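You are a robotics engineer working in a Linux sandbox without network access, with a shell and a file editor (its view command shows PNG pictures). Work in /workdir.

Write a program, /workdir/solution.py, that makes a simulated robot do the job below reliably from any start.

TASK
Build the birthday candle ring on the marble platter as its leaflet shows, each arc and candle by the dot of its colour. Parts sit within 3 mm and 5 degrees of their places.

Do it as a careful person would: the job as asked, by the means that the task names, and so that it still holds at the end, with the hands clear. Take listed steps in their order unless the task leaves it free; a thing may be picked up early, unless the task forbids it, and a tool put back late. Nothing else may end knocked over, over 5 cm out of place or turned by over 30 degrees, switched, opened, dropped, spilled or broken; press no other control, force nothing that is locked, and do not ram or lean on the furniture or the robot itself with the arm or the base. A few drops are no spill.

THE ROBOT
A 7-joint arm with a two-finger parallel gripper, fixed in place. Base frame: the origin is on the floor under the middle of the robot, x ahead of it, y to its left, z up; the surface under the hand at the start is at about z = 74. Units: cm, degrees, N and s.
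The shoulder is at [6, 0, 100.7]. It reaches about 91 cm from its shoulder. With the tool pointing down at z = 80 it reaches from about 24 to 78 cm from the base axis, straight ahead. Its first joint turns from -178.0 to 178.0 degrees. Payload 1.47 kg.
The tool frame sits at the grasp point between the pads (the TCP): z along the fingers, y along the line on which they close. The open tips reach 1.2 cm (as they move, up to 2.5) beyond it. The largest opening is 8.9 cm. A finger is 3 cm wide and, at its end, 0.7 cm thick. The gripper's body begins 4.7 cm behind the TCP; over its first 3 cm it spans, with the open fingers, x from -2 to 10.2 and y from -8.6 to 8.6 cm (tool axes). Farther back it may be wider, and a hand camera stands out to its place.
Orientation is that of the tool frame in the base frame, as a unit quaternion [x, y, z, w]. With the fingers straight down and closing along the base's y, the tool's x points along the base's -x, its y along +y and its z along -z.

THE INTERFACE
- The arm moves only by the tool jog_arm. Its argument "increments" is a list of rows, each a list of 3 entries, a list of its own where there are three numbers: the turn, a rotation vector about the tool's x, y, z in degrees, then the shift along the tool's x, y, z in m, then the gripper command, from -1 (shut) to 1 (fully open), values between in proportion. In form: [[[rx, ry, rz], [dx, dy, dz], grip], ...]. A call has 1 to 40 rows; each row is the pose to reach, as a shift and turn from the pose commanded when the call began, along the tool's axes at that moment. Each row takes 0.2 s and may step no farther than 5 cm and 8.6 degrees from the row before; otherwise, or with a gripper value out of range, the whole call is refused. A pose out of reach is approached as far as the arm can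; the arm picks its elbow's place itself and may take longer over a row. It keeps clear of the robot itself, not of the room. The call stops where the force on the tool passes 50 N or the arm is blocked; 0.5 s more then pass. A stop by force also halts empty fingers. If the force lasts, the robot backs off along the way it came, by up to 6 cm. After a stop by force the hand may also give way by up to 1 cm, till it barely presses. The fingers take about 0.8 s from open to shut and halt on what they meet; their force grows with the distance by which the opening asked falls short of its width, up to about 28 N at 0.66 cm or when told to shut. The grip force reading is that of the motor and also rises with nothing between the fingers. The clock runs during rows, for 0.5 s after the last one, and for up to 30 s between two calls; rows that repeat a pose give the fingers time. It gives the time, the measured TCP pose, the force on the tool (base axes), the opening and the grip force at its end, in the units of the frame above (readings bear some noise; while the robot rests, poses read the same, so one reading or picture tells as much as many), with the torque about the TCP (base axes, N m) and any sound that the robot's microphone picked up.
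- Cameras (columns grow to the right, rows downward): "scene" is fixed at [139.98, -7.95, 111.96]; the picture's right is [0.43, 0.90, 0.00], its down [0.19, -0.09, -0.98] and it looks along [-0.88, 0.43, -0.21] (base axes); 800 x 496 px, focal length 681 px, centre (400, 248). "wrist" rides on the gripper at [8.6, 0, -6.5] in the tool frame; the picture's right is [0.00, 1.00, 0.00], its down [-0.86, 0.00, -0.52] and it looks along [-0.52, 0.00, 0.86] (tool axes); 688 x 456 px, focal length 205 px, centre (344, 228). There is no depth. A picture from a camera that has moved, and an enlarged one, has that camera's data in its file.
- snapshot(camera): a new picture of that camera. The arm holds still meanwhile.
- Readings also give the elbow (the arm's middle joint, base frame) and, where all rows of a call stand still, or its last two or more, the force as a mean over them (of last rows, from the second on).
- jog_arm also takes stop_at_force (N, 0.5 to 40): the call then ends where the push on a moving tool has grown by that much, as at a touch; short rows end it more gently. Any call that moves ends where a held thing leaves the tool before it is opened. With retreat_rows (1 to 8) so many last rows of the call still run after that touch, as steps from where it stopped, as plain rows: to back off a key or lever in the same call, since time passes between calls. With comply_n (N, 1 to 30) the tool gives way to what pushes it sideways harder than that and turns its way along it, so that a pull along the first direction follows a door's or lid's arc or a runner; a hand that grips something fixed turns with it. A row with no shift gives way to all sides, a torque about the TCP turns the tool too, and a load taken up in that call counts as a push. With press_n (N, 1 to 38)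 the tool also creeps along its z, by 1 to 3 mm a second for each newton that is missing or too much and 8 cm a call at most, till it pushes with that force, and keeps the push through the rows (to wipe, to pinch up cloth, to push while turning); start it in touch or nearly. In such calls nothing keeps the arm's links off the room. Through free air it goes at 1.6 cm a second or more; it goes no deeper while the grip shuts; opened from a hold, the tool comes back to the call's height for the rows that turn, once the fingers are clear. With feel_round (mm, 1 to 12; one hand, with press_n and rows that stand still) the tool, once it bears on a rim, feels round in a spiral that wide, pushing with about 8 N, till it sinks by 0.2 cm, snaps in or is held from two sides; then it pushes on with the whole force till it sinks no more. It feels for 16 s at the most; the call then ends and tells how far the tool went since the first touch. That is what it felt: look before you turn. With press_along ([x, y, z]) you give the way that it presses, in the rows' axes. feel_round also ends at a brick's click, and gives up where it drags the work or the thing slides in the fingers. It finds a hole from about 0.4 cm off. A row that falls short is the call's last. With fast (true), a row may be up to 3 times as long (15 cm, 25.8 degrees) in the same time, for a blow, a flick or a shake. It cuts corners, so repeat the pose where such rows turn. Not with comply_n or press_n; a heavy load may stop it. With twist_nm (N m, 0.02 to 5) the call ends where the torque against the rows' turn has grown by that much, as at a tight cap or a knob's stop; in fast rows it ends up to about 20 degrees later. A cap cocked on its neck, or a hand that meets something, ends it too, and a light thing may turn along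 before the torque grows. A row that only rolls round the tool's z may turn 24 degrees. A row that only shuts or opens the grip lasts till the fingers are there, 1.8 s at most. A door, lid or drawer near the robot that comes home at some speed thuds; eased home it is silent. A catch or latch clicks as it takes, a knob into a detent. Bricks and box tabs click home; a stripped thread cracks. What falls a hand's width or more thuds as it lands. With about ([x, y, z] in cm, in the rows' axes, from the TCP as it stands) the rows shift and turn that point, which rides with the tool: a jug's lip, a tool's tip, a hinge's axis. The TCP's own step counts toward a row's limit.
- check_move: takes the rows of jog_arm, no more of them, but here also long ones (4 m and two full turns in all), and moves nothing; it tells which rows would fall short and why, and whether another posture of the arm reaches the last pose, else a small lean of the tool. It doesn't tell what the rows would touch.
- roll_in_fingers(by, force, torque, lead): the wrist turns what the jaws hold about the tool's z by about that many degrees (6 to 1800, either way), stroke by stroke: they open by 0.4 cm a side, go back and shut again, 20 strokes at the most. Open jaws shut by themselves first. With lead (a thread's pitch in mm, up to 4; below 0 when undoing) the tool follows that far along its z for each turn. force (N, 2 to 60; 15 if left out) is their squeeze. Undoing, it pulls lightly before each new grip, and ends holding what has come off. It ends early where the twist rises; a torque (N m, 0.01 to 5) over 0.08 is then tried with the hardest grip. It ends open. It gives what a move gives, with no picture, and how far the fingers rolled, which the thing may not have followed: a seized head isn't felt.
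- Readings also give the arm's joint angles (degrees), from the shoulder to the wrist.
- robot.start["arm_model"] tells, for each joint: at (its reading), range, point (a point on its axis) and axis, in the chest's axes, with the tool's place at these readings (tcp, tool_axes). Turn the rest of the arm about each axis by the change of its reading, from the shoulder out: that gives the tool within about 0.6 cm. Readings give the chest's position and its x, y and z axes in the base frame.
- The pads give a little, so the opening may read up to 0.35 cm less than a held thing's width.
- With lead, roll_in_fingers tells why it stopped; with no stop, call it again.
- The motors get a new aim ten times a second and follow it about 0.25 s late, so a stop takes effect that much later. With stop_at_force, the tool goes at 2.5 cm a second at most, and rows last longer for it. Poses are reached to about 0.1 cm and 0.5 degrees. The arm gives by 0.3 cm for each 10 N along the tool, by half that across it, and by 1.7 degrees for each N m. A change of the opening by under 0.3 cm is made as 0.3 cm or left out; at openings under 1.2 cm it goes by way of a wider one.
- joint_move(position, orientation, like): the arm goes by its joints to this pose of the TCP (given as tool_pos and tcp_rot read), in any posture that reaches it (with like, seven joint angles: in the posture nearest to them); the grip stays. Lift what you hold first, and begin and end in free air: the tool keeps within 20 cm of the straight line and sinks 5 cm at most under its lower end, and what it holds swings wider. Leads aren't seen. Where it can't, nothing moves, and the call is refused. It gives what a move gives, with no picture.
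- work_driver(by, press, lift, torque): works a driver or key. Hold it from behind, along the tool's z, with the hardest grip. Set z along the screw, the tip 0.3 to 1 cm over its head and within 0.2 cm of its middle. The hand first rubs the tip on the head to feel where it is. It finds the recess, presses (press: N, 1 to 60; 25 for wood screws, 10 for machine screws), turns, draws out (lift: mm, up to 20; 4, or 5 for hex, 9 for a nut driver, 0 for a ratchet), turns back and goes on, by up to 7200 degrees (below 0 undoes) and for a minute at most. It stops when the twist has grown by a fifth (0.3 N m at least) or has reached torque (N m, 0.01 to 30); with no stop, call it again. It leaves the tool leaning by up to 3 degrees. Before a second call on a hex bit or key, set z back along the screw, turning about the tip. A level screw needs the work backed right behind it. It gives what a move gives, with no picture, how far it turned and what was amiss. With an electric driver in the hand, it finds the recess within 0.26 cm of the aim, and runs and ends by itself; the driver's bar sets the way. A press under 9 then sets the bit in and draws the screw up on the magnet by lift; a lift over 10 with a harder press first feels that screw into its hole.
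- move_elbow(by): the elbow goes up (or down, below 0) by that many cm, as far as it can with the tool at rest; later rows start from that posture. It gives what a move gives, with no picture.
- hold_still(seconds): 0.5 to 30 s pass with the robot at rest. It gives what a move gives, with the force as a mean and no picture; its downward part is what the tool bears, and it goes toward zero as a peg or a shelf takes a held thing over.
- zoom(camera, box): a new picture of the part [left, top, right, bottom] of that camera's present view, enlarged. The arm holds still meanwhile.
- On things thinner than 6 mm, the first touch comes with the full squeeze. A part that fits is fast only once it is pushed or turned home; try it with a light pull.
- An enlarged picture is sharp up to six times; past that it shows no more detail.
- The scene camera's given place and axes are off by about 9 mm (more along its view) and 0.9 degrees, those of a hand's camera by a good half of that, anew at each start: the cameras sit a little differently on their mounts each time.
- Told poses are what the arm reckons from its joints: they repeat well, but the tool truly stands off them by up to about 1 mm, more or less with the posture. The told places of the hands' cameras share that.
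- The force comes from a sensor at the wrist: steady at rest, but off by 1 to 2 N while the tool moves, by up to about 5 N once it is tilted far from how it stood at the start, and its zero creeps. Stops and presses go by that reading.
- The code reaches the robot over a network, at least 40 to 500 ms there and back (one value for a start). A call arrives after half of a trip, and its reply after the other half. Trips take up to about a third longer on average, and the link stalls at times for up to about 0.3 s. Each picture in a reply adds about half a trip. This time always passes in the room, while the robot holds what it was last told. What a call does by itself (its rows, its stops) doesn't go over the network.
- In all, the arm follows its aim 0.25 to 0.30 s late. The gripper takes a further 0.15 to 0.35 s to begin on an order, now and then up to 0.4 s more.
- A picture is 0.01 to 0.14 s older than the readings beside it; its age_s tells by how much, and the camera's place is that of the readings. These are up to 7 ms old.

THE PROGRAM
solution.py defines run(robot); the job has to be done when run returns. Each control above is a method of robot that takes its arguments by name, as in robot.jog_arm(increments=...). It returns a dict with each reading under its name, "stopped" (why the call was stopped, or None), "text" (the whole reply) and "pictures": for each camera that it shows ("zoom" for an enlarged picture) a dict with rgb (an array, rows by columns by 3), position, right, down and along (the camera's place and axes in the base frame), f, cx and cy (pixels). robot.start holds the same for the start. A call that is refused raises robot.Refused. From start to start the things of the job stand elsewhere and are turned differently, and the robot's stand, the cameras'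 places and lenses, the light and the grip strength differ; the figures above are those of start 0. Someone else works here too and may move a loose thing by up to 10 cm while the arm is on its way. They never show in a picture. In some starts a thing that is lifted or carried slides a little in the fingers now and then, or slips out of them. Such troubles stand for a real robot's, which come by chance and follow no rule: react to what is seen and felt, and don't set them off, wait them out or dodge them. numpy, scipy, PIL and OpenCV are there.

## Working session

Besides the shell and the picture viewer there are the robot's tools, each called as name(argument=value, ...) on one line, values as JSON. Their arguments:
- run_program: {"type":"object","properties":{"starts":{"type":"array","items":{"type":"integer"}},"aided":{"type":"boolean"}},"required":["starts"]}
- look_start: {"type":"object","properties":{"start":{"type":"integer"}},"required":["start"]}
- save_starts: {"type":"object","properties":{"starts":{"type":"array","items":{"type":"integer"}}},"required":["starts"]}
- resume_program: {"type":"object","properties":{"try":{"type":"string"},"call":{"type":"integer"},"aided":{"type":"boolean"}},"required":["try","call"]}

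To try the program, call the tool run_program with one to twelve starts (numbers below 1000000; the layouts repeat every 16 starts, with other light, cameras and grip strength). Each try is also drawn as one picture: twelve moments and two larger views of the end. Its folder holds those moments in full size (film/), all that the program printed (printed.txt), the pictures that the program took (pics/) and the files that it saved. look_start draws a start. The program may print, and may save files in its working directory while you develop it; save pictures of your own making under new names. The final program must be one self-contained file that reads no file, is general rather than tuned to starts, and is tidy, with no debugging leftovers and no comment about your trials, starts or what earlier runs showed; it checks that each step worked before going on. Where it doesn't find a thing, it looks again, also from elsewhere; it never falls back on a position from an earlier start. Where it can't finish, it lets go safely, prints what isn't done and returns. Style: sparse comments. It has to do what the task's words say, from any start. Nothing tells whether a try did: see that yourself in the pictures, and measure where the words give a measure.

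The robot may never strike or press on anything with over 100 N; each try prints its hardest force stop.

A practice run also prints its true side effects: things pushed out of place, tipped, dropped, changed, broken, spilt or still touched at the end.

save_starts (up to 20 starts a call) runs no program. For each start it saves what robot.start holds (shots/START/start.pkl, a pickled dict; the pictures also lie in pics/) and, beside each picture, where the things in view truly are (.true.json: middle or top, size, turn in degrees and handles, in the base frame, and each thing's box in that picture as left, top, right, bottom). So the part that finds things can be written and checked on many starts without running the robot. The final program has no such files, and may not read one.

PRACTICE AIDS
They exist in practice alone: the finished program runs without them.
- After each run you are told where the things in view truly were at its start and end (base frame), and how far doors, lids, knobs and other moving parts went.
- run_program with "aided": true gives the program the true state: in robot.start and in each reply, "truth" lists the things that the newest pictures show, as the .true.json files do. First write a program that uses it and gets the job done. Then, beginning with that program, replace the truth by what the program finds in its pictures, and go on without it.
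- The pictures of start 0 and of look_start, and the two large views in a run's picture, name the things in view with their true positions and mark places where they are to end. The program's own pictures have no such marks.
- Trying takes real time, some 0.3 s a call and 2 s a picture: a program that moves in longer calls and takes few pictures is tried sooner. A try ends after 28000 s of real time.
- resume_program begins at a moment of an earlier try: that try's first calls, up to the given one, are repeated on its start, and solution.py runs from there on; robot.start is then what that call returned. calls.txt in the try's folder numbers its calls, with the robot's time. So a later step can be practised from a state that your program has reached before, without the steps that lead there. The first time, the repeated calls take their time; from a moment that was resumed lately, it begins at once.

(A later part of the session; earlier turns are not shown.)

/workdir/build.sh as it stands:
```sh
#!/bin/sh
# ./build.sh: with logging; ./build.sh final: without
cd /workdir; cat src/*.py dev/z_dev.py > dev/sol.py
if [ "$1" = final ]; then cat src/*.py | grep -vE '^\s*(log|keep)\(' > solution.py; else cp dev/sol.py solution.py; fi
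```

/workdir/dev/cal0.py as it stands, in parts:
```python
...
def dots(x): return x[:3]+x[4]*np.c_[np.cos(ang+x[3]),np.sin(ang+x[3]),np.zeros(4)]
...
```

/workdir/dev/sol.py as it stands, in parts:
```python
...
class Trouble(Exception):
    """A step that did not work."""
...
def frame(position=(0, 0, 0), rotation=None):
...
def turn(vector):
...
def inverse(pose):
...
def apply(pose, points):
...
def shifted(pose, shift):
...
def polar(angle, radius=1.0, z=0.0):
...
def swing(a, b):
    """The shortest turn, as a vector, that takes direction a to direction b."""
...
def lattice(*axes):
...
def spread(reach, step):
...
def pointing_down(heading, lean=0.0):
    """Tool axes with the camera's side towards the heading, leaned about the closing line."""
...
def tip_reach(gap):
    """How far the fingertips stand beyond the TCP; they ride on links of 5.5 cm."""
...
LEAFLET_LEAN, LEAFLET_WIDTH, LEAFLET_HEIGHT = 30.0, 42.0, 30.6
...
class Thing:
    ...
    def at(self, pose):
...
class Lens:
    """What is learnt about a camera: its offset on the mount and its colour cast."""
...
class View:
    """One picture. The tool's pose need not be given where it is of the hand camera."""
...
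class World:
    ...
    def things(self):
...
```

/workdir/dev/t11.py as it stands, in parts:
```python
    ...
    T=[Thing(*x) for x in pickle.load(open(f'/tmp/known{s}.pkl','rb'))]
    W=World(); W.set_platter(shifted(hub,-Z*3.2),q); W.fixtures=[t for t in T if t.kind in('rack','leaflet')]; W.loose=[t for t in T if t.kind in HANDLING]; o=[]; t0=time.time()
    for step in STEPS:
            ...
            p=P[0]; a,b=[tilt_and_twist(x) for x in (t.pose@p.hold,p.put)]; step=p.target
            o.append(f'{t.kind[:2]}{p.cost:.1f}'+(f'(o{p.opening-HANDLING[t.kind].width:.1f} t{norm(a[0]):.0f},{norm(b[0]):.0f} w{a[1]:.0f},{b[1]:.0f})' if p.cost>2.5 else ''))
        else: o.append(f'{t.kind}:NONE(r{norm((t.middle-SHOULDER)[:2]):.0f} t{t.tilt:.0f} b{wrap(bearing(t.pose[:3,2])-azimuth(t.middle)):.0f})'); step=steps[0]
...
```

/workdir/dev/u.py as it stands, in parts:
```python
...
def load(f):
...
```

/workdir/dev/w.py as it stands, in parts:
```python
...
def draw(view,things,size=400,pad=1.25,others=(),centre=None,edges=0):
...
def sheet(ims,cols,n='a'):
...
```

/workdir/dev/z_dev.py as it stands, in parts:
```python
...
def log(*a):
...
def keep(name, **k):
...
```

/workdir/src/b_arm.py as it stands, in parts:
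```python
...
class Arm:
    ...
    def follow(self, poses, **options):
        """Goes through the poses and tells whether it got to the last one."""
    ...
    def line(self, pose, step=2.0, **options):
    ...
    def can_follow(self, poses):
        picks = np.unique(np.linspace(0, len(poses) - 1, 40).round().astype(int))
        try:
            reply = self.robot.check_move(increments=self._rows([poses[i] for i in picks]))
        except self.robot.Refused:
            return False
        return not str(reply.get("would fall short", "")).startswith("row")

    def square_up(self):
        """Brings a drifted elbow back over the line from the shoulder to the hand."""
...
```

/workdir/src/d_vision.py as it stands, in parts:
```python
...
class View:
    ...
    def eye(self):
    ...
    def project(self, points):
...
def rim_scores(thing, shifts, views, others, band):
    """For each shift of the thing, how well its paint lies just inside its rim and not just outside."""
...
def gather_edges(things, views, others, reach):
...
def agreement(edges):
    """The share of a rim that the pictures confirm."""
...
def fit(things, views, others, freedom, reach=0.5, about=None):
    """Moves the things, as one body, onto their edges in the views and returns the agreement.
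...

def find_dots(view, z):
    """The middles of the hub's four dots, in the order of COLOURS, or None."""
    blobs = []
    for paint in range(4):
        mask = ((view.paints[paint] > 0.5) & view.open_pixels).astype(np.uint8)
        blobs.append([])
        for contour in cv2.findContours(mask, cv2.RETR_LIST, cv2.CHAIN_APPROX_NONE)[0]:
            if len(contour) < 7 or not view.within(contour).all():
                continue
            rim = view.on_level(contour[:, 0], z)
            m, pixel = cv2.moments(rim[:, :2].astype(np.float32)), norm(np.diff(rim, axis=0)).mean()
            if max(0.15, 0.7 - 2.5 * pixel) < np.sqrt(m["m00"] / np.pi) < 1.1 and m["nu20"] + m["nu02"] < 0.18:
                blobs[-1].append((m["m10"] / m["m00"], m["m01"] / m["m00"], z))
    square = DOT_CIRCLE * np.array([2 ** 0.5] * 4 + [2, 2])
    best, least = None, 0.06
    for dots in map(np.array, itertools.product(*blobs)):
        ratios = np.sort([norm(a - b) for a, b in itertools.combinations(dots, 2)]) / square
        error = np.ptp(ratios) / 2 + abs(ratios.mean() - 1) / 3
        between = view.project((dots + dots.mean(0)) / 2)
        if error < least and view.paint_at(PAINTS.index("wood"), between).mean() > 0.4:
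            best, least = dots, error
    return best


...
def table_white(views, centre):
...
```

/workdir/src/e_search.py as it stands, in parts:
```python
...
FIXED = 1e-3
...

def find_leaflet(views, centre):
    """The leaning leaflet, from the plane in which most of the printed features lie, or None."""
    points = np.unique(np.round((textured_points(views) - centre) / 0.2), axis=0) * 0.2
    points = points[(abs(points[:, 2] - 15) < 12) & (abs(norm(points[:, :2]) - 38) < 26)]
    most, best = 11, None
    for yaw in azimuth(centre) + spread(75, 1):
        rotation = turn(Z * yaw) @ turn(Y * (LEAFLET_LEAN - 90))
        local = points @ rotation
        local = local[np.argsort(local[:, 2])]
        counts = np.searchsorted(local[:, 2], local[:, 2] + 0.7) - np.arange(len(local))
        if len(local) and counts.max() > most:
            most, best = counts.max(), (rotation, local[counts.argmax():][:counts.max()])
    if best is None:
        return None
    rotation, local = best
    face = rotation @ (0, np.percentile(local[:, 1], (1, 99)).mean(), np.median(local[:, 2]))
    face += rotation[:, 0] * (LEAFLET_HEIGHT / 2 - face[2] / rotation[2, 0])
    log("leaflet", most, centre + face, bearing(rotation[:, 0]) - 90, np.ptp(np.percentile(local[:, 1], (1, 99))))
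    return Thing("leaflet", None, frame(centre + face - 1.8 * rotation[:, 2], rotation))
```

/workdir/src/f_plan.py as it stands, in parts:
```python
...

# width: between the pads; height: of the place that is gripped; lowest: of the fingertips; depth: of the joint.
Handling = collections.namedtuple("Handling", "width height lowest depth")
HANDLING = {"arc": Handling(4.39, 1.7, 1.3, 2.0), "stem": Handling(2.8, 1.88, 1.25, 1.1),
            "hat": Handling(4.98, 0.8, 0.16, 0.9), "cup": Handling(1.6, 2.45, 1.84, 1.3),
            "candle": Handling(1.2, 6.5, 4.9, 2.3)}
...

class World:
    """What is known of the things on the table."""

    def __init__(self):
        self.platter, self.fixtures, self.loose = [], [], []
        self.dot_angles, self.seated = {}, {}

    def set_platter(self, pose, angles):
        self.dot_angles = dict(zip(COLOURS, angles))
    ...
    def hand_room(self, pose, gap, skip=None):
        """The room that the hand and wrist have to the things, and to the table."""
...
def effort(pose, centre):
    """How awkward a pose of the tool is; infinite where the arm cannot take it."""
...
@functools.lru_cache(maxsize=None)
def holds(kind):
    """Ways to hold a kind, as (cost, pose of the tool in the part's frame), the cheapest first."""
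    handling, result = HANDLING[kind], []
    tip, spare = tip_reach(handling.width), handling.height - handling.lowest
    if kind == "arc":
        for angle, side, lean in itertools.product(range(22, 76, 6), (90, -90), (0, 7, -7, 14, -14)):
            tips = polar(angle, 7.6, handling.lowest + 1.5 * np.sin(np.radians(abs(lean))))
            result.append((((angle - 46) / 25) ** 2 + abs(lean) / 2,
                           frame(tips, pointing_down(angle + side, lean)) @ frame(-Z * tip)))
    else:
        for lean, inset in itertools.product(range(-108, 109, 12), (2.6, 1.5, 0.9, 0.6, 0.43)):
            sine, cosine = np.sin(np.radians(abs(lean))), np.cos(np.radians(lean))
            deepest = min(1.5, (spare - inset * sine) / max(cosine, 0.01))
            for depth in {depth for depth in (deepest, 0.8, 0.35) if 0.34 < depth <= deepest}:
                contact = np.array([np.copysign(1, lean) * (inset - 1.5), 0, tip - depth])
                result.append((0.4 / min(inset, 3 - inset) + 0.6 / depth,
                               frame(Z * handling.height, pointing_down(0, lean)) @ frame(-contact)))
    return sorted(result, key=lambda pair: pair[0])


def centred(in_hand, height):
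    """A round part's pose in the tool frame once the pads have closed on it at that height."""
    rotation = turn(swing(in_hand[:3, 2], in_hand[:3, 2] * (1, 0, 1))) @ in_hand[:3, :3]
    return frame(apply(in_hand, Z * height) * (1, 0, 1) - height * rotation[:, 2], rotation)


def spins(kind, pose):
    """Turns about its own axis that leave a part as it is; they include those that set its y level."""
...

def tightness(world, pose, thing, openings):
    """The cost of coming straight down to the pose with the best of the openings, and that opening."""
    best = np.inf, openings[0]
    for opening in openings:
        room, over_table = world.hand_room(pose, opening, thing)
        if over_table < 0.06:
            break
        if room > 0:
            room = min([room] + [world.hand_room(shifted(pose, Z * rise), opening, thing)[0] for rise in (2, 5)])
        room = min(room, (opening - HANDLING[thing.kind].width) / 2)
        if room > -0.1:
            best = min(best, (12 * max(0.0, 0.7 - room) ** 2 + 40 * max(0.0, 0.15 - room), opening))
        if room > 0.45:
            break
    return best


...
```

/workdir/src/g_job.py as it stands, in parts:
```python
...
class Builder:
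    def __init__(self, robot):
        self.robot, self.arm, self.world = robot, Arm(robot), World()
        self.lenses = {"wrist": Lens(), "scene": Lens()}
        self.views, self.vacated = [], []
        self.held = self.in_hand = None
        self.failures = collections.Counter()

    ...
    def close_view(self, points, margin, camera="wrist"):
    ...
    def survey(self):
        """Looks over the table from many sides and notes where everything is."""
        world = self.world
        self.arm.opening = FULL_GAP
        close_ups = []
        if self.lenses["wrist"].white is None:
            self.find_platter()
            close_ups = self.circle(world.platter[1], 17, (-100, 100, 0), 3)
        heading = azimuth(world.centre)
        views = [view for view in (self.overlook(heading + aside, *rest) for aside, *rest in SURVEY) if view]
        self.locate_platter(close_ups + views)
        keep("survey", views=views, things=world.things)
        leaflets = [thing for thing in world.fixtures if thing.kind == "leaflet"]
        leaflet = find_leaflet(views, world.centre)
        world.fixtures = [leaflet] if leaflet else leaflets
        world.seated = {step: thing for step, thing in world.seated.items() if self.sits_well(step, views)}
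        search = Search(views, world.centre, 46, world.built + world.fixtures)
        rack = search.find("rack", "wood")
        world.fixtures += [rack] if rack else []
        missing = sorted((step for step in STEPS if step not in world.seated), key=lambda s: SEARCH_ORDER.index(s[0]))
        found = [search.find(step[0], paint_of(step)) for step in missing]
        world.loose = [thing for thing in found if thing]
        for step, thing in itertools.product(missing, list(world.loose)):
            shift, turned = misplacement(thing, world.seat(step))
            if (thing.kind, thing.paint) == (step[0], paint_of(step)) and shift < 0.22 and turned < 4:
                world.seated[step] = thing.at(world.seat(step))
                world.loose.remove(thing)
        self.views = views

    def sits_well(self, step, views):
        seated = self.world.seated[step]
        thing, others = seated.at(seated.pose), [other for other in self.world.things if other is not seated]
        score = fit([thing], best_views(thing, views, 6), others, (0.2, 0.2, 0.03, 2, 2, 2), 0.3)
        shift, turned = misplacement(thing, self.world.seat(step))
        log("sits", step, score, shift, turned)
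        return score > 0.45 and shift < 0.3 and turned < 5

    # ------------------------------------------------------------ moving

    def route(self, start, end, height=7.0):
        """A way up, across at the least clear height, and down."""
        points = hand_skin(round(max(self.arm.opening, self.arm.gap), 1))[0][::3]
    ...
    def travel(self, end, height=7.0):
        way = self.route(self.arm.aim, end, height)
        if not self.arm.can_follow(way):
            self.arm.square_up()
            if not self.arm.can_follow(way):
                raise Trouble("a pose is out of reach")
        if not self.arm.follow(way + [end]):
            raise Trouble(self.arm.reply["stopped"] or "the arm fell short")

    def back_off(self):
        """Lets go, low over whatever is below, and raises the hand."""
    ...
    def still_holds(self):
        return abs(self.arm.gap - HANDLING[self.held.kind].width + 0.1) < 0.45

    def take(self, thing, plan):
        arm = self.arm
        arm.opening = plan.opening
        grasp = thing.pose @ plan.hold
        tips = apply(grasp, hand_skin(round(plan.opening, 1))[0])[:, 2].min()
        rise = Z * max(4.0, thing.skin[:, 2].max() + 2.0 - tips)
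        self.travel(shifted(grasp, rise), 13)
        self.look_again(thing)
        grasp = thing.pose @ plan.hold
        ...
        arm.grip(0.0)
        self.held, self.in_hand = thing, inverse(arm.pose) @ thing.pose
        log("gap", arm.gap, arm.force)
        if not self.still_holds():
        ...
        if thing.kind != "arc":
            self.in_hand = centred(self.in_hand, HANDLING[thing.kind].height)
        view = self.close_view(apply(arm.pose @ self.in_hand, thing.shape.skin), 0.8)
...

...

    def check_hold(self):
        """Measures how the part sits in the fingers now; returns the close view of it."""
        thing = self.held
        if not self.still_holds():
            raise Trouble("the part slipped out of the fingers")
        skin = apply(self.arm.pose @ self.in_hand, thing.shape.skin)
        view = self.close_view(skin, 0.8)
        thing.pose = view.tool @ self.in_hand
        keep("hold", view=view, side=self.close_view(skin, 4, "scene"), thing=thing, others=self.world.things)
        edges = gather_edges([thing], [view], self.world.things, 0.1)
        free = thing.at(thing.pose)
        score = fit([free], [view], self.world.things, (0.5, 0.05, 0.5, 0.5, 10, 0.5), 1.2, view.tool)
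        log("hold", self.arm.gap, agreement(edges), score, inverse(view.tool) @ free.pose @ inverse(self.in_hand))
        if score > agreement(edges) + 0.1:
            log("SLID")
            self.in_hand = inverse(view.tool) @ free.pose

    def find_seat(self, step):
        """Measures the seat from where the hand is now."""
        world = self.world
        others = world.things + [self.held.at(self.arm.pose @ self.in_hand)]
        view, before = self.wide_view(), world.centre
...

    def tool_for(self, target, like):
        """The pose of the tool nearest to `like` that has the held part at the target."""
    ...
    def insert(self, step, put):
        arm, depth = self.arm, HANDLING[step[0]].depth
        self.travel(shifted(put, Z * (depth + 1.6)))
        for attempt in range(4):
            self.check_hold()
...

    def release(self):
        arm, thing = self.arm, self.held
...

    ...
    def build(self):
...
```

```bash
cd /workdir; python3 - <<'E'
p='src/f_plan.py'; s=open(p).read()
old=s[s.index("# width: between"):s.index("class World")]
new='''# Places to grip: width between the pads, height on the part, least height of the fingertips, extra cost.
Site = collections.namedtuple("Site", "width height lowest cost")
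SITES = {"arc": [Site(4.39, 1.7, 1.3, 0)], "stem": [Site(2.8, 1.88, 1.25, 0), Site(0.8, 5.65, 5.08, 3)],
         "hat": [Site(4.98, 0.8, 0.16, 0)], "cup": [Site(1.6, 2.45, 1.84, 0)], "candle": [Site(1.2, 6.5, 4.9, 0)]}
JOINT_DEPTHS = {"arc": 2.0, "stem": 1.1, "hat": 0.9, "cup": 1.3, "candle": 2.3}
# hold is the tool's pose in the part's frame, put its pose with the part at the target.
Plan = collections.namedtuple("Plan", "cost site hold opening target put")


'''
s=s.replace(old,new)
old=s[s.index("def holds("):s.index("def centred")]
new='''def holds(kind):
    """Ways to hold a kind, as (cost, site, pose of the tool in the part's frame)."""
    result = []
    if kind == "arc":
        for site, angle, side, lean in itertools.product(SITES[kind], range(22, 76, 6), (90, -90), spread(14, 7)):
            tips = polar(angle, 7.6, site.lowest + 1.5 * np.sin(np.radians(abs(lean))))
            result.append((((angle - 46) / 25) ** 2 + abs(lean) / 2, site,
                           frame(tips, pointing_down(angle + side, lean)) @ frame(-Z * tip_reach(site.width))))
        return result
    # The part touches the pads `inset` from their lower side and `depth` from their ends.
    for site, lean, inset in itertools.product(SITES[kind], spread(108, 12), (2.6, 1.5, 0.9, 0.6, 0.43)):
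        sine, cosine = np.sin(np.radians(abs(lean))), np.cos(np.radians(lean))
        deepest = min(1.5, (site.height - site.lowest - inset * sine) / max(cosine, 0.01))
        for depth in {depth for depth in (deepest, 0.8, 0.35) if 0.34 < depth <= deepest}:
            contact = np.array([np.copysign(1, lean) * (inset - 1.5), 0, tip_reach(site.width) - depth])
            result.append((site.cost + 0.4 / min(inset, 3 - inset) + 0.6 / depth, site,
                           frame(Z * site.height, pointing_down(0, lean)) @ frame(-contact)))
    return result


'''
s=s.replace(old,new)
s=s[:s.index("def tightness")]+'''def tightness(world, pose, thing, width, plays):
    """The cost of coming straight down to the pose with the best play between the pads, and that opening."""
    best = np.inf, width
    for play in plays:
        room, over_table = world.hand_room(pose, width + play, thing)
        if over_table < 0.06:
            break
        if room > 0:
            room = min([room] + [world.hand_room(shifted(pose, Z * rise), width + play, thing)[0] for rise in (2, 5)])
        room = min(room, play / 2)
        if room > -0.1:
            best = min(best, (12 * max(0.0, 0.7 - room) ** 2 + 40 * max(0.0, 0.15 - room), width + play))
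        if room > 0.45:
            break
    return best


def best_poses(world, poses, thing, width, plays):
    """The three cheapest of the poses, as (cost, index, opening)."""
    ranked = []
    for cost, index in sorted((effort(pose, world.centre), index) for index, pose in enumerate(poses)):
        if cost == np.inf or len(ranked) >= 3 and cost > ranked[0][0]:
            break
        extra, opening = tightness(world, poses[index], thing, width, plays)
        if extra < np.inf:
            ranked = sorted(ranked + [(cost + extra, index, opening)])
    return ranked[:3]


def ways_to_put(world, thing, width, hold, targets):
    """The cheapest ways to bring a held part to one of the targets, as (cost, target's key, tool pose)."""
    options = [(key, pose @ spin @ hold) for key, pose in targets.items() for spin in spins(thing.kind, pose)]
    ranked = best_poses(world, [pose for _, pose in options], thing, width, [0.9])
    return [(cost, *options[index]) for cost, index, _ in ranked]


def plans(world, thing, targets):
    """Ways to take the thing to one of the targets, the cheapest first."""
    turns = spins(thing.kind, thing.pose)
    ends = [np.array([pose @ spin for spin in spins(thing.kind, pose)]) for pose in (thing.pose, *targets.values())]

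    def rough_cost(way):
        tilts = [np.degrees(np.arccos(np.clip(-(poses @ way[2])[:, 2, 2].min(), -1, 1))) for poses in ends[:2]]
        return way[0] + np.square(tilts).sum() / 30 ** 2

    result, usable = [], 0
    for cost, site, hold in sorted(holds(thing.kind), key=rough_cost):
        takes = best_poses(world, ends[0] @ hold, thing, site.width, (1.5, 0.9, 0.6, 0.4))
        puts = ways_to_put(world, thing, site.width, hold, targets) if takes else []
        result += [Plan(cost + take_cost + put_cost, site, turns[index] @ hold, opening, key, put)
                   for (take_cost, index, opening), (put_cost, key, put) in itertools.product(takes, puts)]
        usable += bool(puts)
        if usable >= (18 if thing.kind == "arc" else 4) and min(plan.cost for plan in result) < 4 + usable / 2:
            break
    return sorted(result, key=lambda plan: plan.cost)


'''
open(p,'w').write(s)
p='src/g_job.py'; s=open(p).read()
s=s.replace("self.held = self.in_hand = None","self.held = self.site = self.in_hand = None")
s=s.replace("abs(self.arm.gap - HANDLING[self.held.kind].width + 0.1) < 0.45","abs(self.arm.gap - self.site.width + 0.1) < 0.45")
s=s.replace("self.held, self.in_hand = thing, inverse","self.held, self.site, self.in_hand = thing, plan.site, inverse")
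s=s.replace("HANDLING[thing.kind].height","plan.site.height").replace("HANDLING[step[0]].depth","JOINT_DEPTHS[step[0]]")
open(p,'w').write(s)
E
./build.sh; cd dev; sed -i 's/t.kind in HANDLING/t.kind in SITES/; s/HANDLING\[t.kind\].width/p.site.width/; s/p.cost>2.5/p.cost>4.5/' t11.py;  python3 t11.py 6 11 > /tmp/a & python3 t11.py 13 15; wait; cat /tmp/a; cd ..
```

```text
13 ar3.4 ar3.5 ar3.2 ar3.3 stem:NONE(r68 t75 b50) ha2.0 cu2.2 cu2.0 cu2.0 cu2.0 ca1.4 ca1.4 ca1.4 ca1.4 7s
15 ar7.6(o0.6 t0,0 w-70,-12) ar3.8 ar3.8 ar3.3 st8.1(o1.5 t12,12 w-4,4) ha2.0 cu11.5(o0.4 t14,60 w87,2) cu6.5(o1.5 t36,36 w4,-4) cu2.2 cu2.0 ca1.9 ca1.4 ca2.0 ca1.4 8s
6 ar3.1 ar4.7(o0.9 t0,0 w-82,-100) ar4.0 ar3.5 st4.2 ha2.0 cu4.4 cu3.3 cu2.0 cu2.1 ca1.4 ca1.4 ca1.4 ca1.4 7s
11 ar3.7 ar3.8 ar3.4 ar3.4 st4.3 ha2.0 cu2.3 cu2.0 cu4.0 cu2.0 ca1.4 ca1.4 ca1.4 ca1.4 7s
```

run_program(starts=[1,10])

```text
start 1: the program ran to its end; ended at 725 s after 523 calls; force stops 0; side effects: none; picture: runs/007_start1/film.png
truly, at the start (base frame, cm): round marble platter middle [22.5, 52.5, 75.7], turned 0.0 degrees; red wooden arc middle [0.9, 52.9, 75.0], turned 45.0 degrees; brass candle cup middle [16.5, 35.1, 75.4], turned 10.0 degrees; red candle middle [44.0, 42.1, 80.0], turned -3.0 degrees; yellow wooden arc middle [0.3, 37.1, 75.0], turned 44.0 degrees; brass candle cup middle [34.5, 30.6, 75.4], turned 174.0 degrees; yellow candle middle [44.5, 51.2, 80.0], turned -3.0 degrees; green wooden arc middle [-1.9, 61.4, 75.0], turned 41.0 degrees; brass candle cup middle [37.2, 64.0, 75.4], turned 49.0 degrees; green candle middle [43.7, 37.5, 80.0], turned -3.0 degrees; blue wooden arc middle [-1.6, 43.6, 75.0], turned 49.0 degrees; brass candle cup middle [48.7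, 34.8, 75.4], turned 177.0 degrees; blue candle middle [44.3, 46.6, 80.0], turned -3.0 degrees; toadstool stem middle [24.2, 67.7, 76.9], turned 9.0 degrees; toadstool hat middle [23.7, 34.2, 75.2], turned 22.0 degrees; candle rack middle [41.5, 46.9, 75.0], turned -3.0 degrees
truly, at the end (base frame, cm): round marble platter middle [22.5, 52.5, 75.7], turned 0.0 degrees; red wooden arc middle [26.7, 57.5, 77.0], turned 0.0 degrees; brass candle cup middle [27.9, 47.1, 78.0], turned 4.0 degrees; red candle middle [28.0, 58.1, 82.5], turned 19.0 degrees; yellow wooden arc middle [17.5, 56.7, 77.0], turned 90.0 degrees; brass candle cup middle [17.0, 58.0, 78.0], turned -175.0 degrees; yellow candle middle [17.0, 58.0, 82.5], turned 17.0 degrees; green wooden arc middle [18.2, 47.6, 77.0], turned 180.0 degrees; brass candle cup middle [17.0, 47.1, 78.0], turned 55.0 degrees; green candle middle [17.0, 47.2, 82.5], turned 40.0 degrees; blue wooden arc middle [27.4, 48.3, 77.0], turned -90.0 degrees; brass candle cup middle [28.0, 58.1, 78.0], turned 94.0 degrees; blue candle middle [27.9, 47.2, 82.5], turned 10.0 degrees; toadstool stem middle [22.5, 52.5, 79.0], turned 58.0 degrees; toadstool hat middle [22.5, 52.5, 82.3], turned 36.0 degrees; candle rack middle [41.5, 46.9, 75.0], turned -3.0 degrees

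start 10: the program ran to its end; ended at 915 s after 607 calls; force stops 0; side effects: none; picture: runs/007_start10/film.png
truly, at the start (base frame, cm): round marble platter middle [32.5, 47.5, 75.7], turned 0.0 degrees; red wooden arc middle [11.2, 50.2, 75.0], turned 54.0 degrees; brass candle cup middle [43.9, 31.4, 75.4], turned -173.0 degrees; red candle middle [55.3, 38.3, 80.0], turned 0.0 degrees; yellow wooden arc middle [10.6, 33.0, 75.0], turned 44.0 degrees; brass candle cup middle [45.0, 24.9, 75.4], turned -121.0 degrees; yellow candle middle [55.3, 47.5, 80.0], turned 0.0 degrees; green wooden arc middle [7.9, 56.0, 75.0], turned 51.0 degrees; brass candle cup middle [24.7, 30.4, 75.4], turned 39.0 degrees; green candle middle [55.3, 33.7, 80.0], turned 0.0 degrees; blue wooden arc middle [11.9, 39.2, 75.0], turned 54.0 degrees; brass candle cup middle [59.1, 26.5, 75.4], turned -132.0 degrees; blue candle middle [55.3, 42.9, 80.0], turned 0.0 degrees; toadstool stem middle [60.8, 32.9, 76.9], turned 172.0 degrees; toadstool hat middle [33.4, 29.3, 75.2], turned 14.0 degrees; candle ring leaflet middle [23.7, 76.7, 87.3], turned -1.0 degrees
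truly, at the end (base frame, cm): round marble platter middle [32.5, 47.5, 75.7], turned 0.0 degrees; red wooden arc middle [36.8, 52.5, 77.0], turned 0.0 degrees; brass candle cup middle [27.1, 53.1, 78.0], turned -145.0 degrees; red candle middle [38.0, 53.1, 82.5], turned 22.0 degrees; yellow wooden arc middle [27.6, 51.8, 77.0], turned 90.0 degrees; brass candle cup middle [27.1, 42.2, 78.0], turned -82.0 degrees; yellow candle middle [27.1, 53.0, 82.5], turned 12.0 degrees; green wooden arc middle [28.3, 42.6, 77.0], turned 179.0 degrees; brass candle cup middle [38.1, 42.1, 78.0], turned 26.0 degrees; green candle middle [27.1, 42.2, 82.5], turned 13.0 degrees; blue wooden arc middle [37.5, 43.2, 77.0], turned -90.0 degrees; brass candle cup middle [38.0, 53.1, 78.0], turned -153.0 degrees; blue candle middle [38.1, 42.1, 82.5], turned 14.0 degrees; toadstool stem middle [32.5, 47.6, 79.0], turned 69.0 degrees; toadstool hat middle [32.6, 47.6, 82.3], turned 25.0 degrees; candle rack middle [52.5, 43.0, 75.0], turned 0.0 degrees
```

```bash
cd /workdir; grep -vE "found|STOP the force" runs/007_start1/log.txt | cut -c1-130 | head -75; grep -hE "TROUBLE|SLID|gone|STOP the held|felt" runs/007_start*/log.txt | cut -c1-150
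```

```text
[54 1s] platter [22.6,52.48,74.03]r[0.0,0.0,134.8] [0.01,0.02,0.02,0.03,0.02,0.04,0.01,0.04] [0.06,0.07,-0.56]r[0.1,-0.9,0.0]
[54 3s] leaflet 350 [26.97,80.09,87.28] -8.55 60.65
[56 11s] PLAN <yellow arc [0.78,30.66,74.03] t0.0 b44> ('arc', 'yellow') 4.14 5.29 [0.0,-93.0] [0.0,-28.0]
[59 11s] look <yellow arc [0.78,30.62,74.03] t0.0 b44> 0.86 [-0.0,-0.04,0.0]
[62 11s] at grasp [-0.01,0.04,-0.01]r[0.1,0.0,-0.1] [0.0,-0.2,0.3]
[63 11s] gap 4.31 [0.05,-0.2,0.38]
[64 11s] gripped 0.84 [-0.03,0.02,-0.0]r[-0.0,-0.0,-0.1]
[68 11s] hold 4.31 0.87 0.93 [-0.02,-0.0,0.06]r[-0.0,0.0,0.2]
[69 11s] platter 0.78 [-0.04,0.04,-0.0]
[70 11s] mouth [0.02,0.07,-0.0]r[0.1,-0.0,0.1]
[71 11s] STOP stopped in row 18: the force on the tool changed by as much as was asked; the commanded pose now lies on the row's l
[71 11s] pushed [0.02,-0.05,0.04] [0.0,-0.8,0.4]
[74 11s] sits ('arc', 'yellow') 0.86 0.02 0.48
[76 12s] PLAN <red arc [1.41,46.43,74.03] t0.0 b45> ('arc', 'red') 3.50 5.89 [0.0,86.0] [0.0,66.0]
[79 12s] look <red arc [1.37,46.41,74.03] t0.0 b45> 0.81 [-0.03,-0.02,-0.0]
[82 12s] at grasp [0.06,-0.03,0.03]r[0.0,-0.1,-0.0] [0.0,-0.1,0.2]
[83 12s] gap 4.37 [0.11,-0.19,0.26]
[84 12s] gripped 0.75 [0.0,-0.03,-0.0]r[0.0,-0.0,0.6]
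[88 12s] hold 4.37 0.81 0.86 [-0.01,-0.0,0.05]r[0.0,-0.1,-0.1]
[89 12s] platter 0.73 [0.02,0.04,-0.0]
[90 12s] mouth [0.03,-0.04,-0.0]r[-0.0,0.0,0.1]
[91 12s] STOP stopped in row 13: the force on the tool changed by as much as was asked; the commanded pose now lies on the row's l
[91 12s] pushed [0.05,-0.08,1.01] [0.1,-0.2,-0.5]
[94 12s] hold 4.37 0.53 0.88 [-0.09,-0.01,0.0]r[0.1,2.0,-0.2]
[94 12s] SLID
[95 12s] platter 0.71 [-0.01,0.02,0.0]
[96 12s] mouth [0.07,-0.03,-0.06]r[-0.2,0.2,-0.2]
[97 12s] STOP stopped in row 11: the force on the tool changed by as much as was asked; the commanded pose now lies on the row's l
[97 12s] pushed [0.09,-0.06,1.16] [1.2,-1.8,-0.3]
[98 12s] STOP stopped in row 2: it sank and bears again, or is held from two sides; the commanded pose is now the measured one [0.
[98 12s] felt [0.07,-0.06,-0.02] [0.85,-1.77,4.64] clock: 133.2
tool_pos: [27.82, 58.1, 79.63]
tcp_rot: [0.362, 0.932, -0.005, 0.015]
contact_force: [0.3, -0.8, 0.6]
mean force: [0.85, -1.77, 4.64]
torque: [0.02, -0.05, 0.0]
finger_gap: 4.37
gripper_force: 27.6
joint angles: [-82.1, -47.5, 142.6, 86.6, 30.0, 57.1, -84.7]
elbow: [5.79, 24.62, 117.38]
[101 12s] sits ('arc', 'red') 0.87 0.05 0.84
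[103 13s] PLAN <blue arc [-0.64,37.16,74.03] t0.0 b49> ('arc', 'blue') 3.73 5.89 [0.0,71.0] [0.0,-38.0]
[106 13s] look <blue arc [-0.67,37.12,74.03] t0.0 b49> 0.84 [-0.03,-0.04,-0.0]
[109 13s] at grasp [0.0,0.01,0.05]r[0.1,-0.0,-0.3] [0.1,-0.1,0.3]
[110 13s] gap 4.37 [-0.02,-0.15,0.26]
[111 13s] gripped 0.81 [-0.0,0.01,0.0]r[0.0,0.0,-0.4]
[115 13s] hold 4.37 0.90 0.93 [-0.0,-0.01,0.04]r[0.1,-0.1,-0.0]
[116 13s] platter 0.75 [0.08,-0.07,0.0]
[117 13s] mouth [-0.04,0.01,-0.03]r[0.2,0.1,0.2]
[118 13s] STOP stopped in row 10: the force on the tool changed by as much as was asked; the commanded pose now lies on the row's 
[118 13s] pushed [-0.04,-0.04,1.24] [-0.4,-0.6,0.2]
[121 13s] hold 4.37 0.84 0.93 [-0.03,-0.0,0.03]r[0.1,0.6,-0.1]
[122 14s] platter 0.75 [0.0,-0.02,0.0]
[123 14s] mouth [0.09,0.02,0.02]r[0.1,0.1,-0.3]
[124 14s] STOP stopped in row 11: the force on the tool changed by as much as was asked; the commanded pose now lies on the row's 
[124 14s] pushed [0.0,-0.04,1.11] [0.0,-0.1,-0.6]
[125 14s] STOP stopped in row 2: it sank and bears again, or is held from two sides; the commanded pose is now the measured one [-
[125 14s] felt [-0.06,-0.18,-0.0] [-0.23,-2.25,6.9] clock: 179.1
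tool_pos: [26.3, 45.67, 79.65]
tcp_rot: [0.969, 0.246, -0.009, 0.006]
contact_force: [-0.3, -0.3, 0.5]
mean force: [-0.23, -2.25, 6.9]
torque: [0.04, 0.0, 0.0]
finger_gap: 4.37
gripper_force: 28.2
joint angles: [-62.8, -34.7, 125.0, 117.9, 38.8, 49.0, 10.7]
elbow: [1.09, 19.0, 123.1]
jo
[128 14s] sits ('arc', 'blue') 0.89 0.21 0.65
[130 14s] PLAN <green arc [-1.71,54.98,74.03] t0.0 b41> ('arc', 'green') 3.56 5.89 [0.0,-99.0] [0.0,61.0]
[133 14s] look <green arc [-1.69,54.96,74.03] t0.0 b41> 0.73 [0.01,-0.02,0.0]
[136 14s] at grasp [0.05,0.01,0.11]r[0.0,-0.0,-0.2] [0.1,0.1,0.4]
[137 14s] gap 4.37 [-0.06,0.01,0.33]
[138 14s] gripped 0.62 [-0.04,0.02,0.0]r[-0.0,-0.0,-1.2]
[142 14s] hold 4.37 0.61 0.67 [-0.2,-0.03,0.14]r[0.1,0.1,-0.1]
[94 12s] SLID
[98 12s] felt [0.07,-0.06,-0.02] [0.85,-1.77,4.64] clock: 133.2
[125 14s] felt [-0.06,-0.18,-0.0] [-0.23,-2.25,6.9] clock: 179.1
[264 23s] SLID
[276 24s] felt [-0.14,-0.28,-0.22] [-0.59,-1.43,6.97] clock: 402.5
[314 26s] SLID
[335 28s] SLID
[356 29s] SLID
[395 30s] TROUBLE survey the platter's dots were not seen often enough
[427 31s] TROUBLE survey the platter's dots were not seen often enough
[458 31s] TROUBLE survey the platter's dots were not seen often enough
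[490 32s] TROUBLE survey the platter's dots were not seen often enough
[521 32s] TROUBLE survey the platter's dots were not seen often enough
[67 12s] TROUBLE ('arc', 'yellow') a pose is out of reach
[160 25s] TROUBLE ('arc', 'blue') the part cannot be gripped where it is
[348 45s] SLID
[360 46s] felt [-0.09,-0.31,-0.19] [-1.29,-0.73,6.52] clock: 559.3
[398 48s] SLID
[419 50s] SLID
[440 51s] SLID
[479 52s] TROUBLE survey the platter's dots were not seen often enough
[511 53s] TROUBLE survey the platter's dots were not seen often enough
[542 53s] TROUBLE survey the platter's dots were not seen often enough
[574 54s] TROUBLE survey the platter's dots were not seen often enough
[605 55s] TROUBLE survey the platter's dots were not seen often enough
```

View /workdir/runs/007_start1/film.png

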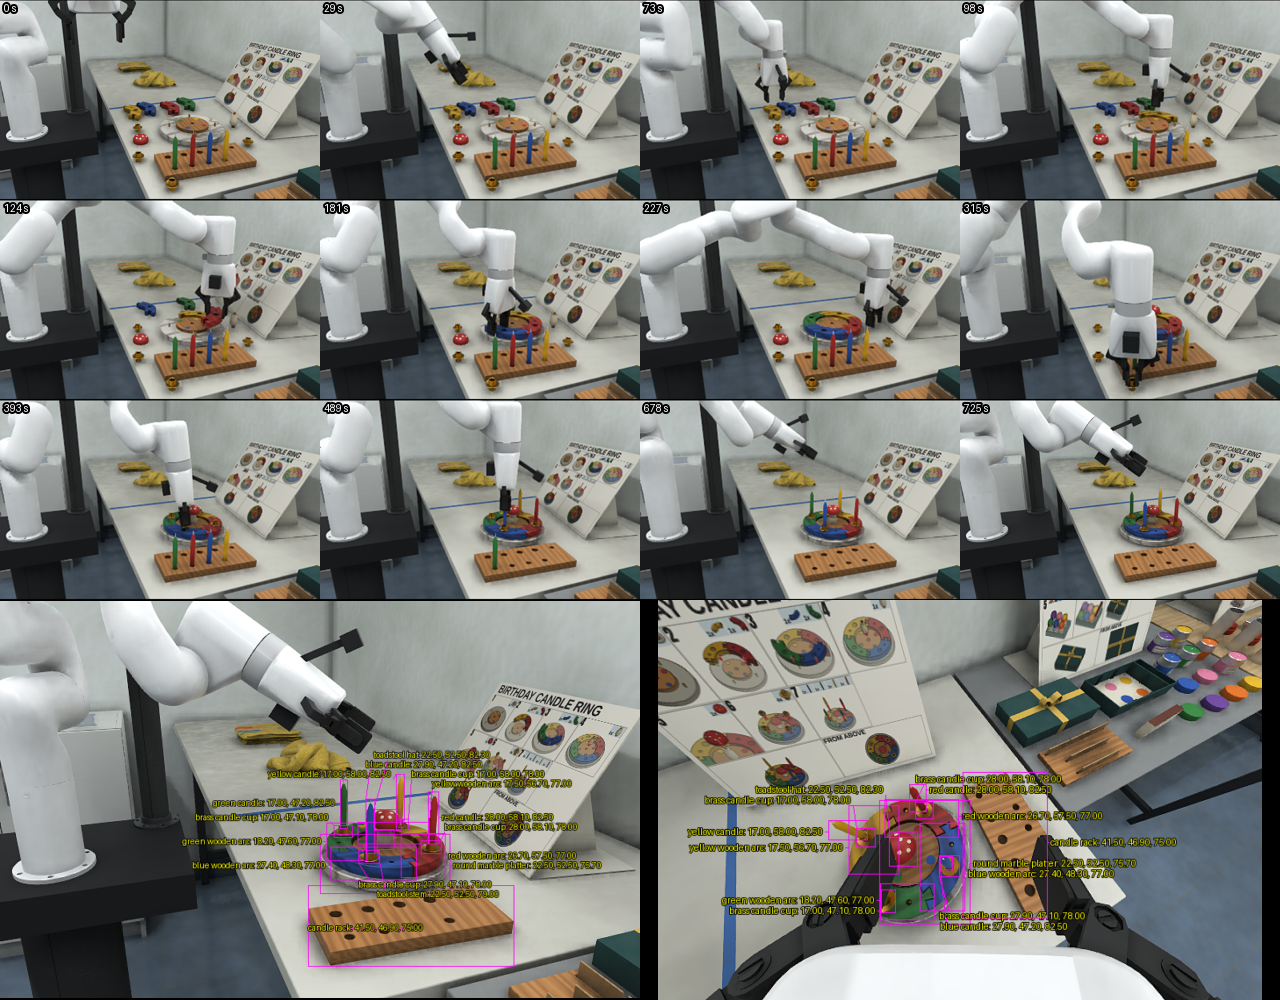

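```bash
cd /workdir; grep -E "PLAN|TROUBLE|leaflet|no over" runs/007_start10/log.txt | cut -c1-140 | head -12;  grep -E "hold|pushed|host|sits|gripped" runs/007_start10/log.txt | tail -52 | cut -c1-90 | sed 's/^\[[0-9]* [0-9]*s\] //' | paste -sd' ' | sed 's/ gripped/\ngripped/g'
```

```text
[54 4s] leaflet 343 [23.6,74.36,87.26] -1.06 38.84
[56 12s] PLAN <yellow arc [10.82,26.55,74.01] t0.0 b44> ('arc', 'yellow') 4.28 5.89 [0.0,-96.0] [0.0,-39.0]
[67 12s] TROUBLE ('arc', 'yellow') a pose is out of reach
[101 15s] leaflet 352 [22.32,74.45,87.27] -1.07 36.61
[103 23s] PLAN <yellow arc [10.85,26.63,74.02] t0.0 b44> ('arc', 'yellow') 4.61 5.89 [0.0,-96.0] [0.0,-39.0]
[123 24s] PLAN <red arc [12.54,43.91,74.02] t0.0 b54> ('arc', 'red') 4.63 5.29 [0.0,-59.0] [0.0,-88.0]
[160 25s] TROUBLE ('arc', 'blue') the part cannot be gripped where it is
[192 28s] leaflet 392 [22.82,74.37,87.25] -1.06 38.35
[194 34s] PLAN <blue arc [13.3,32.93,74.0] t0.0 b54> ('arc', 'blue') 3.57 5.89 [0.0,104.0] [0.0,-13.0]
[214 35s] PLAN <green arc [9.01,49.64,74.0] t0.0 b51> ('arc', 'green') 3.38 5.89 [0.0,-81.0] [0.0,73.0]
[234 37s] PLAN <cream stem [60.74,32.93,74.0] t0.0 b148> ('stem', None) 5.60 4.30 [0.0,131.0] [0.0,-2.0]
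[254 38s] PLAN <red hat [33.27,29.35,74.0] t0.0 b-54> ('hat', None) 1.95 6.48 [0.0,4.0] [0.0,-0.0]
sits ('arc', 'green') 0.80 0.04 0.30
gripped 0.60 [-0.03,-0.02,-0.0]r[-0.0,0.0,0.0] hold 2.72 0.60 0.62 [0.01,-0.0,-0.04]r[-0.1,0.2,0.0] pushed [-0.04,-0.04,-0.05] [-0.1,-0.1,0.0] sits ('stem', None) 0.95 0.03 0.23
gripped 0.68 [0.03,-0.02,-0.0]r[0.0,0.0,-0.0] hold 4.96 0.69 0.69 [-0.01,0.0,0.03]r[0.0,-0.2,-0.0] pushed [0.1,0.05,0.01] [0.3,0.2,0.0] sits ('hat', None) 0.86 0.13 0.44
gripped 0.84 [-0.05,-0.01,0.0]r[-0.0,0.0,0.0] hold 1.53 0.71 0.69 [0.01,-0.0,-0.04]r[-0.0,0.7,-0.0] host 0.86 [-0.01,0.01,-0.0] pushed [0.01,0.02,-0.01] [-0.2,-0.8,3.3] sits ('cup', 'red') 0.92 0.08 0.06
gripped 0.88 [0.03,-0.02,0.0]r[-0.0,0.0,-0.0] hold 1.53 0.90 0.39 [0.21,0.0,-0.27]r[-0.0,-6.9,-0.0] host 0.89 [-0.02,-0.0,0.0] pushed [-0.01,0.05,0.0] [0.1,-0.3,0.6] sits ('cup', 'yellow') 0.92 0.06 0.33
gripped 0.87 [0.04,-0.01,0.0]r[-0.0,0.0,-0.0] hold 1.53 0.75 0.75 [0.0,-0.0,-0.01]r[-0.0,0.3,0.0] host 0.71 [-0.01,-0.01,0.0] pushed [0.07,-0.0,0.0] [0.0,-0.3,0.6] sits ('cup', 'green') 0.91 0.05 0.13
gripped 0.91 [-0.04,-0.02,-0.0]r[0.0,0.0,-0.0] hold 1.60 0.75 0.86 [0.14,0.01,0.23]r[-0.0,-10.1,-0.0] host 0.88 [-0.01,-0.02,0.0] pushed [-0.01,0.01,1.04] [-0.6,-0.1,0.6] hold 1.60 0.86 0.85 [-0.19,-0.01,-0.2]r[0.0,10.2,-0.0] host 0.74 [-0.0,-0.01,-0.0] pushed [0.03,0.02,1.05] [-0.5,-0.1,0.2] sits ('cup', 'blue') 0.92 0.12 0.26
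gripped 0.70 [-0.01,0.01,-0.0]r[-0.0,-0.0,0.0] hold 1.16 0.69 0.56 [0.12,-0.0,0.14]r[-0.0,5.0,0.0] host 0.90 [-0.02,0.03,-0.0] pushed [0.1,0.05,0.02] [-0.6,-0.8,5.1] sits ('candle', 'yellow') 0.89 0.04 0.40
gripped 0.72 [-0.01,-0.02,-0.0]r[-0.0,-0.0,0.0] hold 1.16 0.57 0.85 [-0.04,0.01,0.11]r[-0.1,-1.0,-0.0] host 0.91 [-0.0,0.03,-0.0] pushed [-0.01,-0.01,-0.1] [-0.5,-1.5,3.9] sits ('candle', 'red') 0.86 0.08 0.13
gripped 0.71 [-0.01,-0.0,-0.0]r[-0.0,-0.0,0.0] hold 1.16 0.63 0.88 [-0.06,0.0,0.11]r[-0.1,-0.8,-0.0] host 0.94 [0.03,-0.09,0.0] pushed [0.04,0.03,-0.13] [-0.8,-1.1,4.0] sits ('candle', 'blue') 0.88 0.13 0.12
gripped 0.58 [-0.0,-0.02,0.0]r[-0.0,0.0,-0.0] hold 1.16 0.74 0.91 [-0.04,0.01,0.1]r[-0.1,-0.7,-0.0] host 0.93 [-0.01,0.0,0.0] pushed [0.0,0.04,-0.11] [-0.9,-2.1,5.0] sits ('candle', 'green') 0.89 0.07 0.01
```

```bash
cd /workdir/dev; cat >> w.py <<'E'
def events(run,names=None):
    def un(v):
        if isinstance(v,list): return [un(x) for x in v]
        if isinstance(v,tuple) and len(v) and isinstance(v[0],str) and v[0]=='view':
            o=View.__new__(View); o.__dict__.update(v[1]); o.rgb=cv2.imdecode(v[2],1); o.lens=Lens(); o.lens.__dict__.update(v[3]); return o
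        if isinstance(v,tuple) and len(v) and isinstance(v[0],str) and v[0]=='thing': return Thing(*v[1:])
        return v
    import types
    for n,c,k in pickle.load(open(glob.glob(f'/workdir/runs/{run}/events.pkl')[0],'rb')):
        if names is None or n in names: yield types.SimpleNamespace(name=n,call=c,**{a:un(b) for a,b in k.items()})
E
cat > t13.py <<'E'
from w import *
A=[];B=[]
for e in events('007_start10',['hold']):
    if e.thing.kind!='arc': A.append(draw(e.view,[e.thing],250,1.2)); B.append(draw(e.side,[e.thing],250,2.6 if e.thing.kind!='candle' else 1.4))
I=[0,1,2,5,7,8]
sheet([A[i] for i in I]+[B[i] for i in I],6)
E
python3 t13.py
```

```text
(no output)
```

View /workdir/v/a.png

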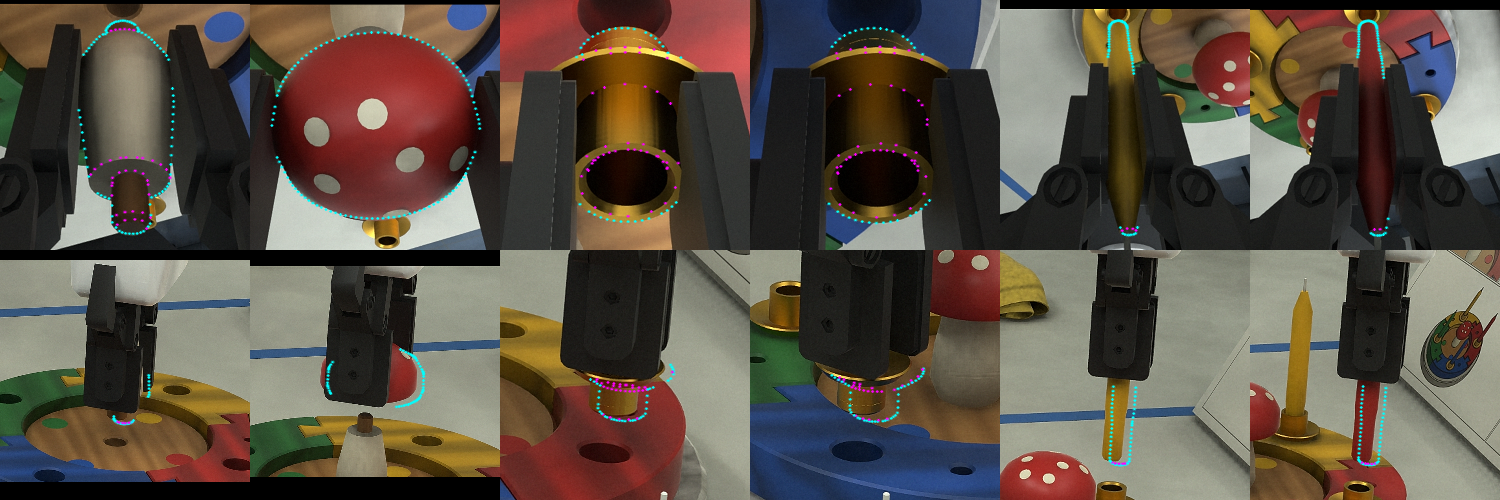

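```bash
cd /workdir; python3 - <<'E'
p='src/d_vision.py'; s=open(p).read()
s=s.replace("        between = view.project((dots + dots.mean(0)) / 2)\n","        between = view.project(dots.mean(0) + (dots - dots.mean(0)) @ turn(Z * 45))\n")
s=s.replace('''def find_dots(''','''def align(view, things, others, freedom, reach):
    """Corrects the camera's offset so that the things, whose places are known, meet their edges."""
    copies = [thing.at(thing.pose) for thing in things]
    about = frame(things[0].middle, turn(swing(Z, things[0].middle - view.eye[:3, 3])))
    score = fit(copies, [view], copies + others, freedom, reach, about)
    view.lens.offset = inverse(view.told) @ things[0].pose @ inverse(copies[0].pose) @ view.eye
    return score


def align_roughly(view, things):
    shifts = lattice(spread(6, 0.4), spread(6, 0.4)) @ view.eye[:3, :2].T
    scores = sum(rim_scores(thing, shifts, [view], [], 0.4) for thing in things if thing.paint)
    view.lens.offset = inverse(view.told) @ shifted(view.eye, -shifts[np.argmax(scores)])


def find_dots(''')
open(p,'w').write(s)
p='src/e_search.py'; s=open(p).read()
s=s.replace('''    most, best = 11, None
''','''    most, best = 30, None
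''')
old=s[s.index("        local = points @ rotation\n"):s.index("    if best is None:")]
s=s.replace(old,'''        local = densest(densest(points @ rotation, 2, 0.7), 1, LEAFLET_WIDTH - 2)
        if len(local) > most:
            most, best = len(local), (rotation, local)
''')
s=s.replace('''def find_leaflet''','''def densest(points, axis, width):
    """The most points that lie in a slice of that width across the axis."""
    points = points[np.argsort(points[:, axis])]
    counts = np.searchsorted(points[:, axis], points[:, axis] + width) - np.arange(len(points))
    return points[counts.argmax():][:counts.max()] if len(points) else points


def find_leaflet''')
open(p,'w').write(s)
p='src/b_arm.py'; s=open(p).read()
s=s.replace('''        return not str(reply''','''        log("check", reply["text"][:300]) if "would fall short" in reply else None
        return not str(reply''')
s=s.replace('''        except self.robot.Refused:
            return
        self.aim = self.pose''','''        except self.robot.Refused:
            log("square refused", joints)
            return
        log("squared", joints, self.reply["joint angles"])
        self.aim = self.pose''')
open(p,'w').write(s)
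p='src/g_job.py'; s=open(p).read()
s=s.replace('''            raise Trouble(self.arm.reply["stopped"] or "the arm fell short")
''','''            raise Trouble(self.arm.reply["stopped"] or "the arm fell short")
        log("joints", np.round(self.arm.reply["joint angles"]).astype(int), np.array(self.arm.reply["elbow"]), end[:3, 3])
''')
s=s.replace('''        self.views = views

    def sits''','''        self.views = views
        if self.lenses["scene"].white is None:
            self.calibrate_scene()

    def calibrate_scene(self):
        world = self.world
        view = self.close_view(world.centre + polar(np.arange(0, 360, 30), 22, 4), 5, "scene")
        view.lens.white = table_white([view], world.centre)
        align_roughly(view, world.things)
        score = align(view, world.things, [], (2, 2, 2, 1.5, 1.5, 1.5), 1.2)
        log("scene", score, view.lens.offset)
        keep("scene", view=view, things=world.things)

    def sits''')
old=s[s.index("    def check_hold"):s.index("    def find_seat")]
new='''    def check_hold(self):
        """Measures how the part sits in the fingers now, with the scene camera for the depth."""
        thing, world = self.held, self.world
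        if not self.still_holds():
            raise Trouble("the part slipped out of the fingers")
        skin = apply(self.arm.pose @ self.in_hand, thing.shape.skin)
        view = self.close_view(skin, 0.8)
        thing.pose = view.tool @ self.in_hand
        side = self.close_view(skin - Z, 5, "scene")
        aligned = align(side, world.built, world.loose + [thing], (0.2, 0.2) + (FIXED,) * 4, 0.3)
        keep("hold", view=view, side=side, thing=thing, others=self.world.things)
        edges = gather_edges([thing], [view], self.world.things, 0.1)
        free = thing.at(thing.pose)
        fit([free], [view, side], self.world.things, (0.5, 0.05, 0.5, 0.5, 10, 0.5), 0.8, view.tool)
        score = agreement(gather_edges([free], [view], self.world.things, 0.1))
        log("hold", self.arm.gap, aligned, "wrist", agreement(edges), score, "side", *[agreement(gather_edges([t], [side], self.world.things, 0.1)) for t in (thing, free)], inverse(view.tool) @ free.pose @ inverse(self.in_hand))
        if score > agreement(edges) + 0.1:
            log("SLID")
            self.in_hand = inverse(view.tool) @ free.pose

'''
s=s.replace(old,new)
old=s[s.index("        for attempt in range(4):"):s.index("    def release")]
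new='''        for attempt in range(3):
            seat = self.find_seat(step)
            self.check_hold()
            put = self.tool_for(seat, put)
            if not arm.line(shifted(put, Z * (depth + 0.3)), 0.7):
                raise Trouble("the part met something over its seat")
            arm.line(shifted(put, -Z * 0.3), 0.15, stop_at_force=8)
            log("pushed", arm.pose[:3, 3] - put[:3, 3], arm.force)
            if 0.18 < arm.pose[2, 3] - put[2, 3] < depth + (0.3 if attempt else -0.1):
                arm.follow([arm.aim] * 2, press_n=12, feel_round=4, press_along=(-arm.aim[2, :3]).tolist())
                arm.aim = arm.pose
                log("felt", arm.pose[:3, 3] - put[:3, 3], arm.force)
            if arm.pose[2, 3] - put[2, 3] <= 0.18:
                return
            arm.line(shifted(arm.aim, Z * (put[2, 3] + depth + 1.6 - arm.aim[2, 3])), 0.7)
        raise Trouble("the part does not go into its seat")

'''
s=s.replace(old,new)
open(p,'w').write(s)
E
./build.sh; cat > dev/chk.py <<'E'
import sys,re,glob
for d in sorted(glob.glob(f'/workdir/runs/{sys.argv[1]}_*')):
    L=open(d+'/log.txt').read().split('\n'); print('==',d.split('/')[-1],L[-2][:12],open(d+'/printed.txt').read()[-300:].strip())
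    for l in L:
        if re.search(sys.argv[2] if len(sys.argv)>2 else 'TROUBLE|SLID|gone|left the tool|felt',l): print('  ',re.sub(r' \d+s\]',']',l)[:int(sys.argv[3]) if len(sys.argv)>3 else 130])
E
```

```text
(no output)
```

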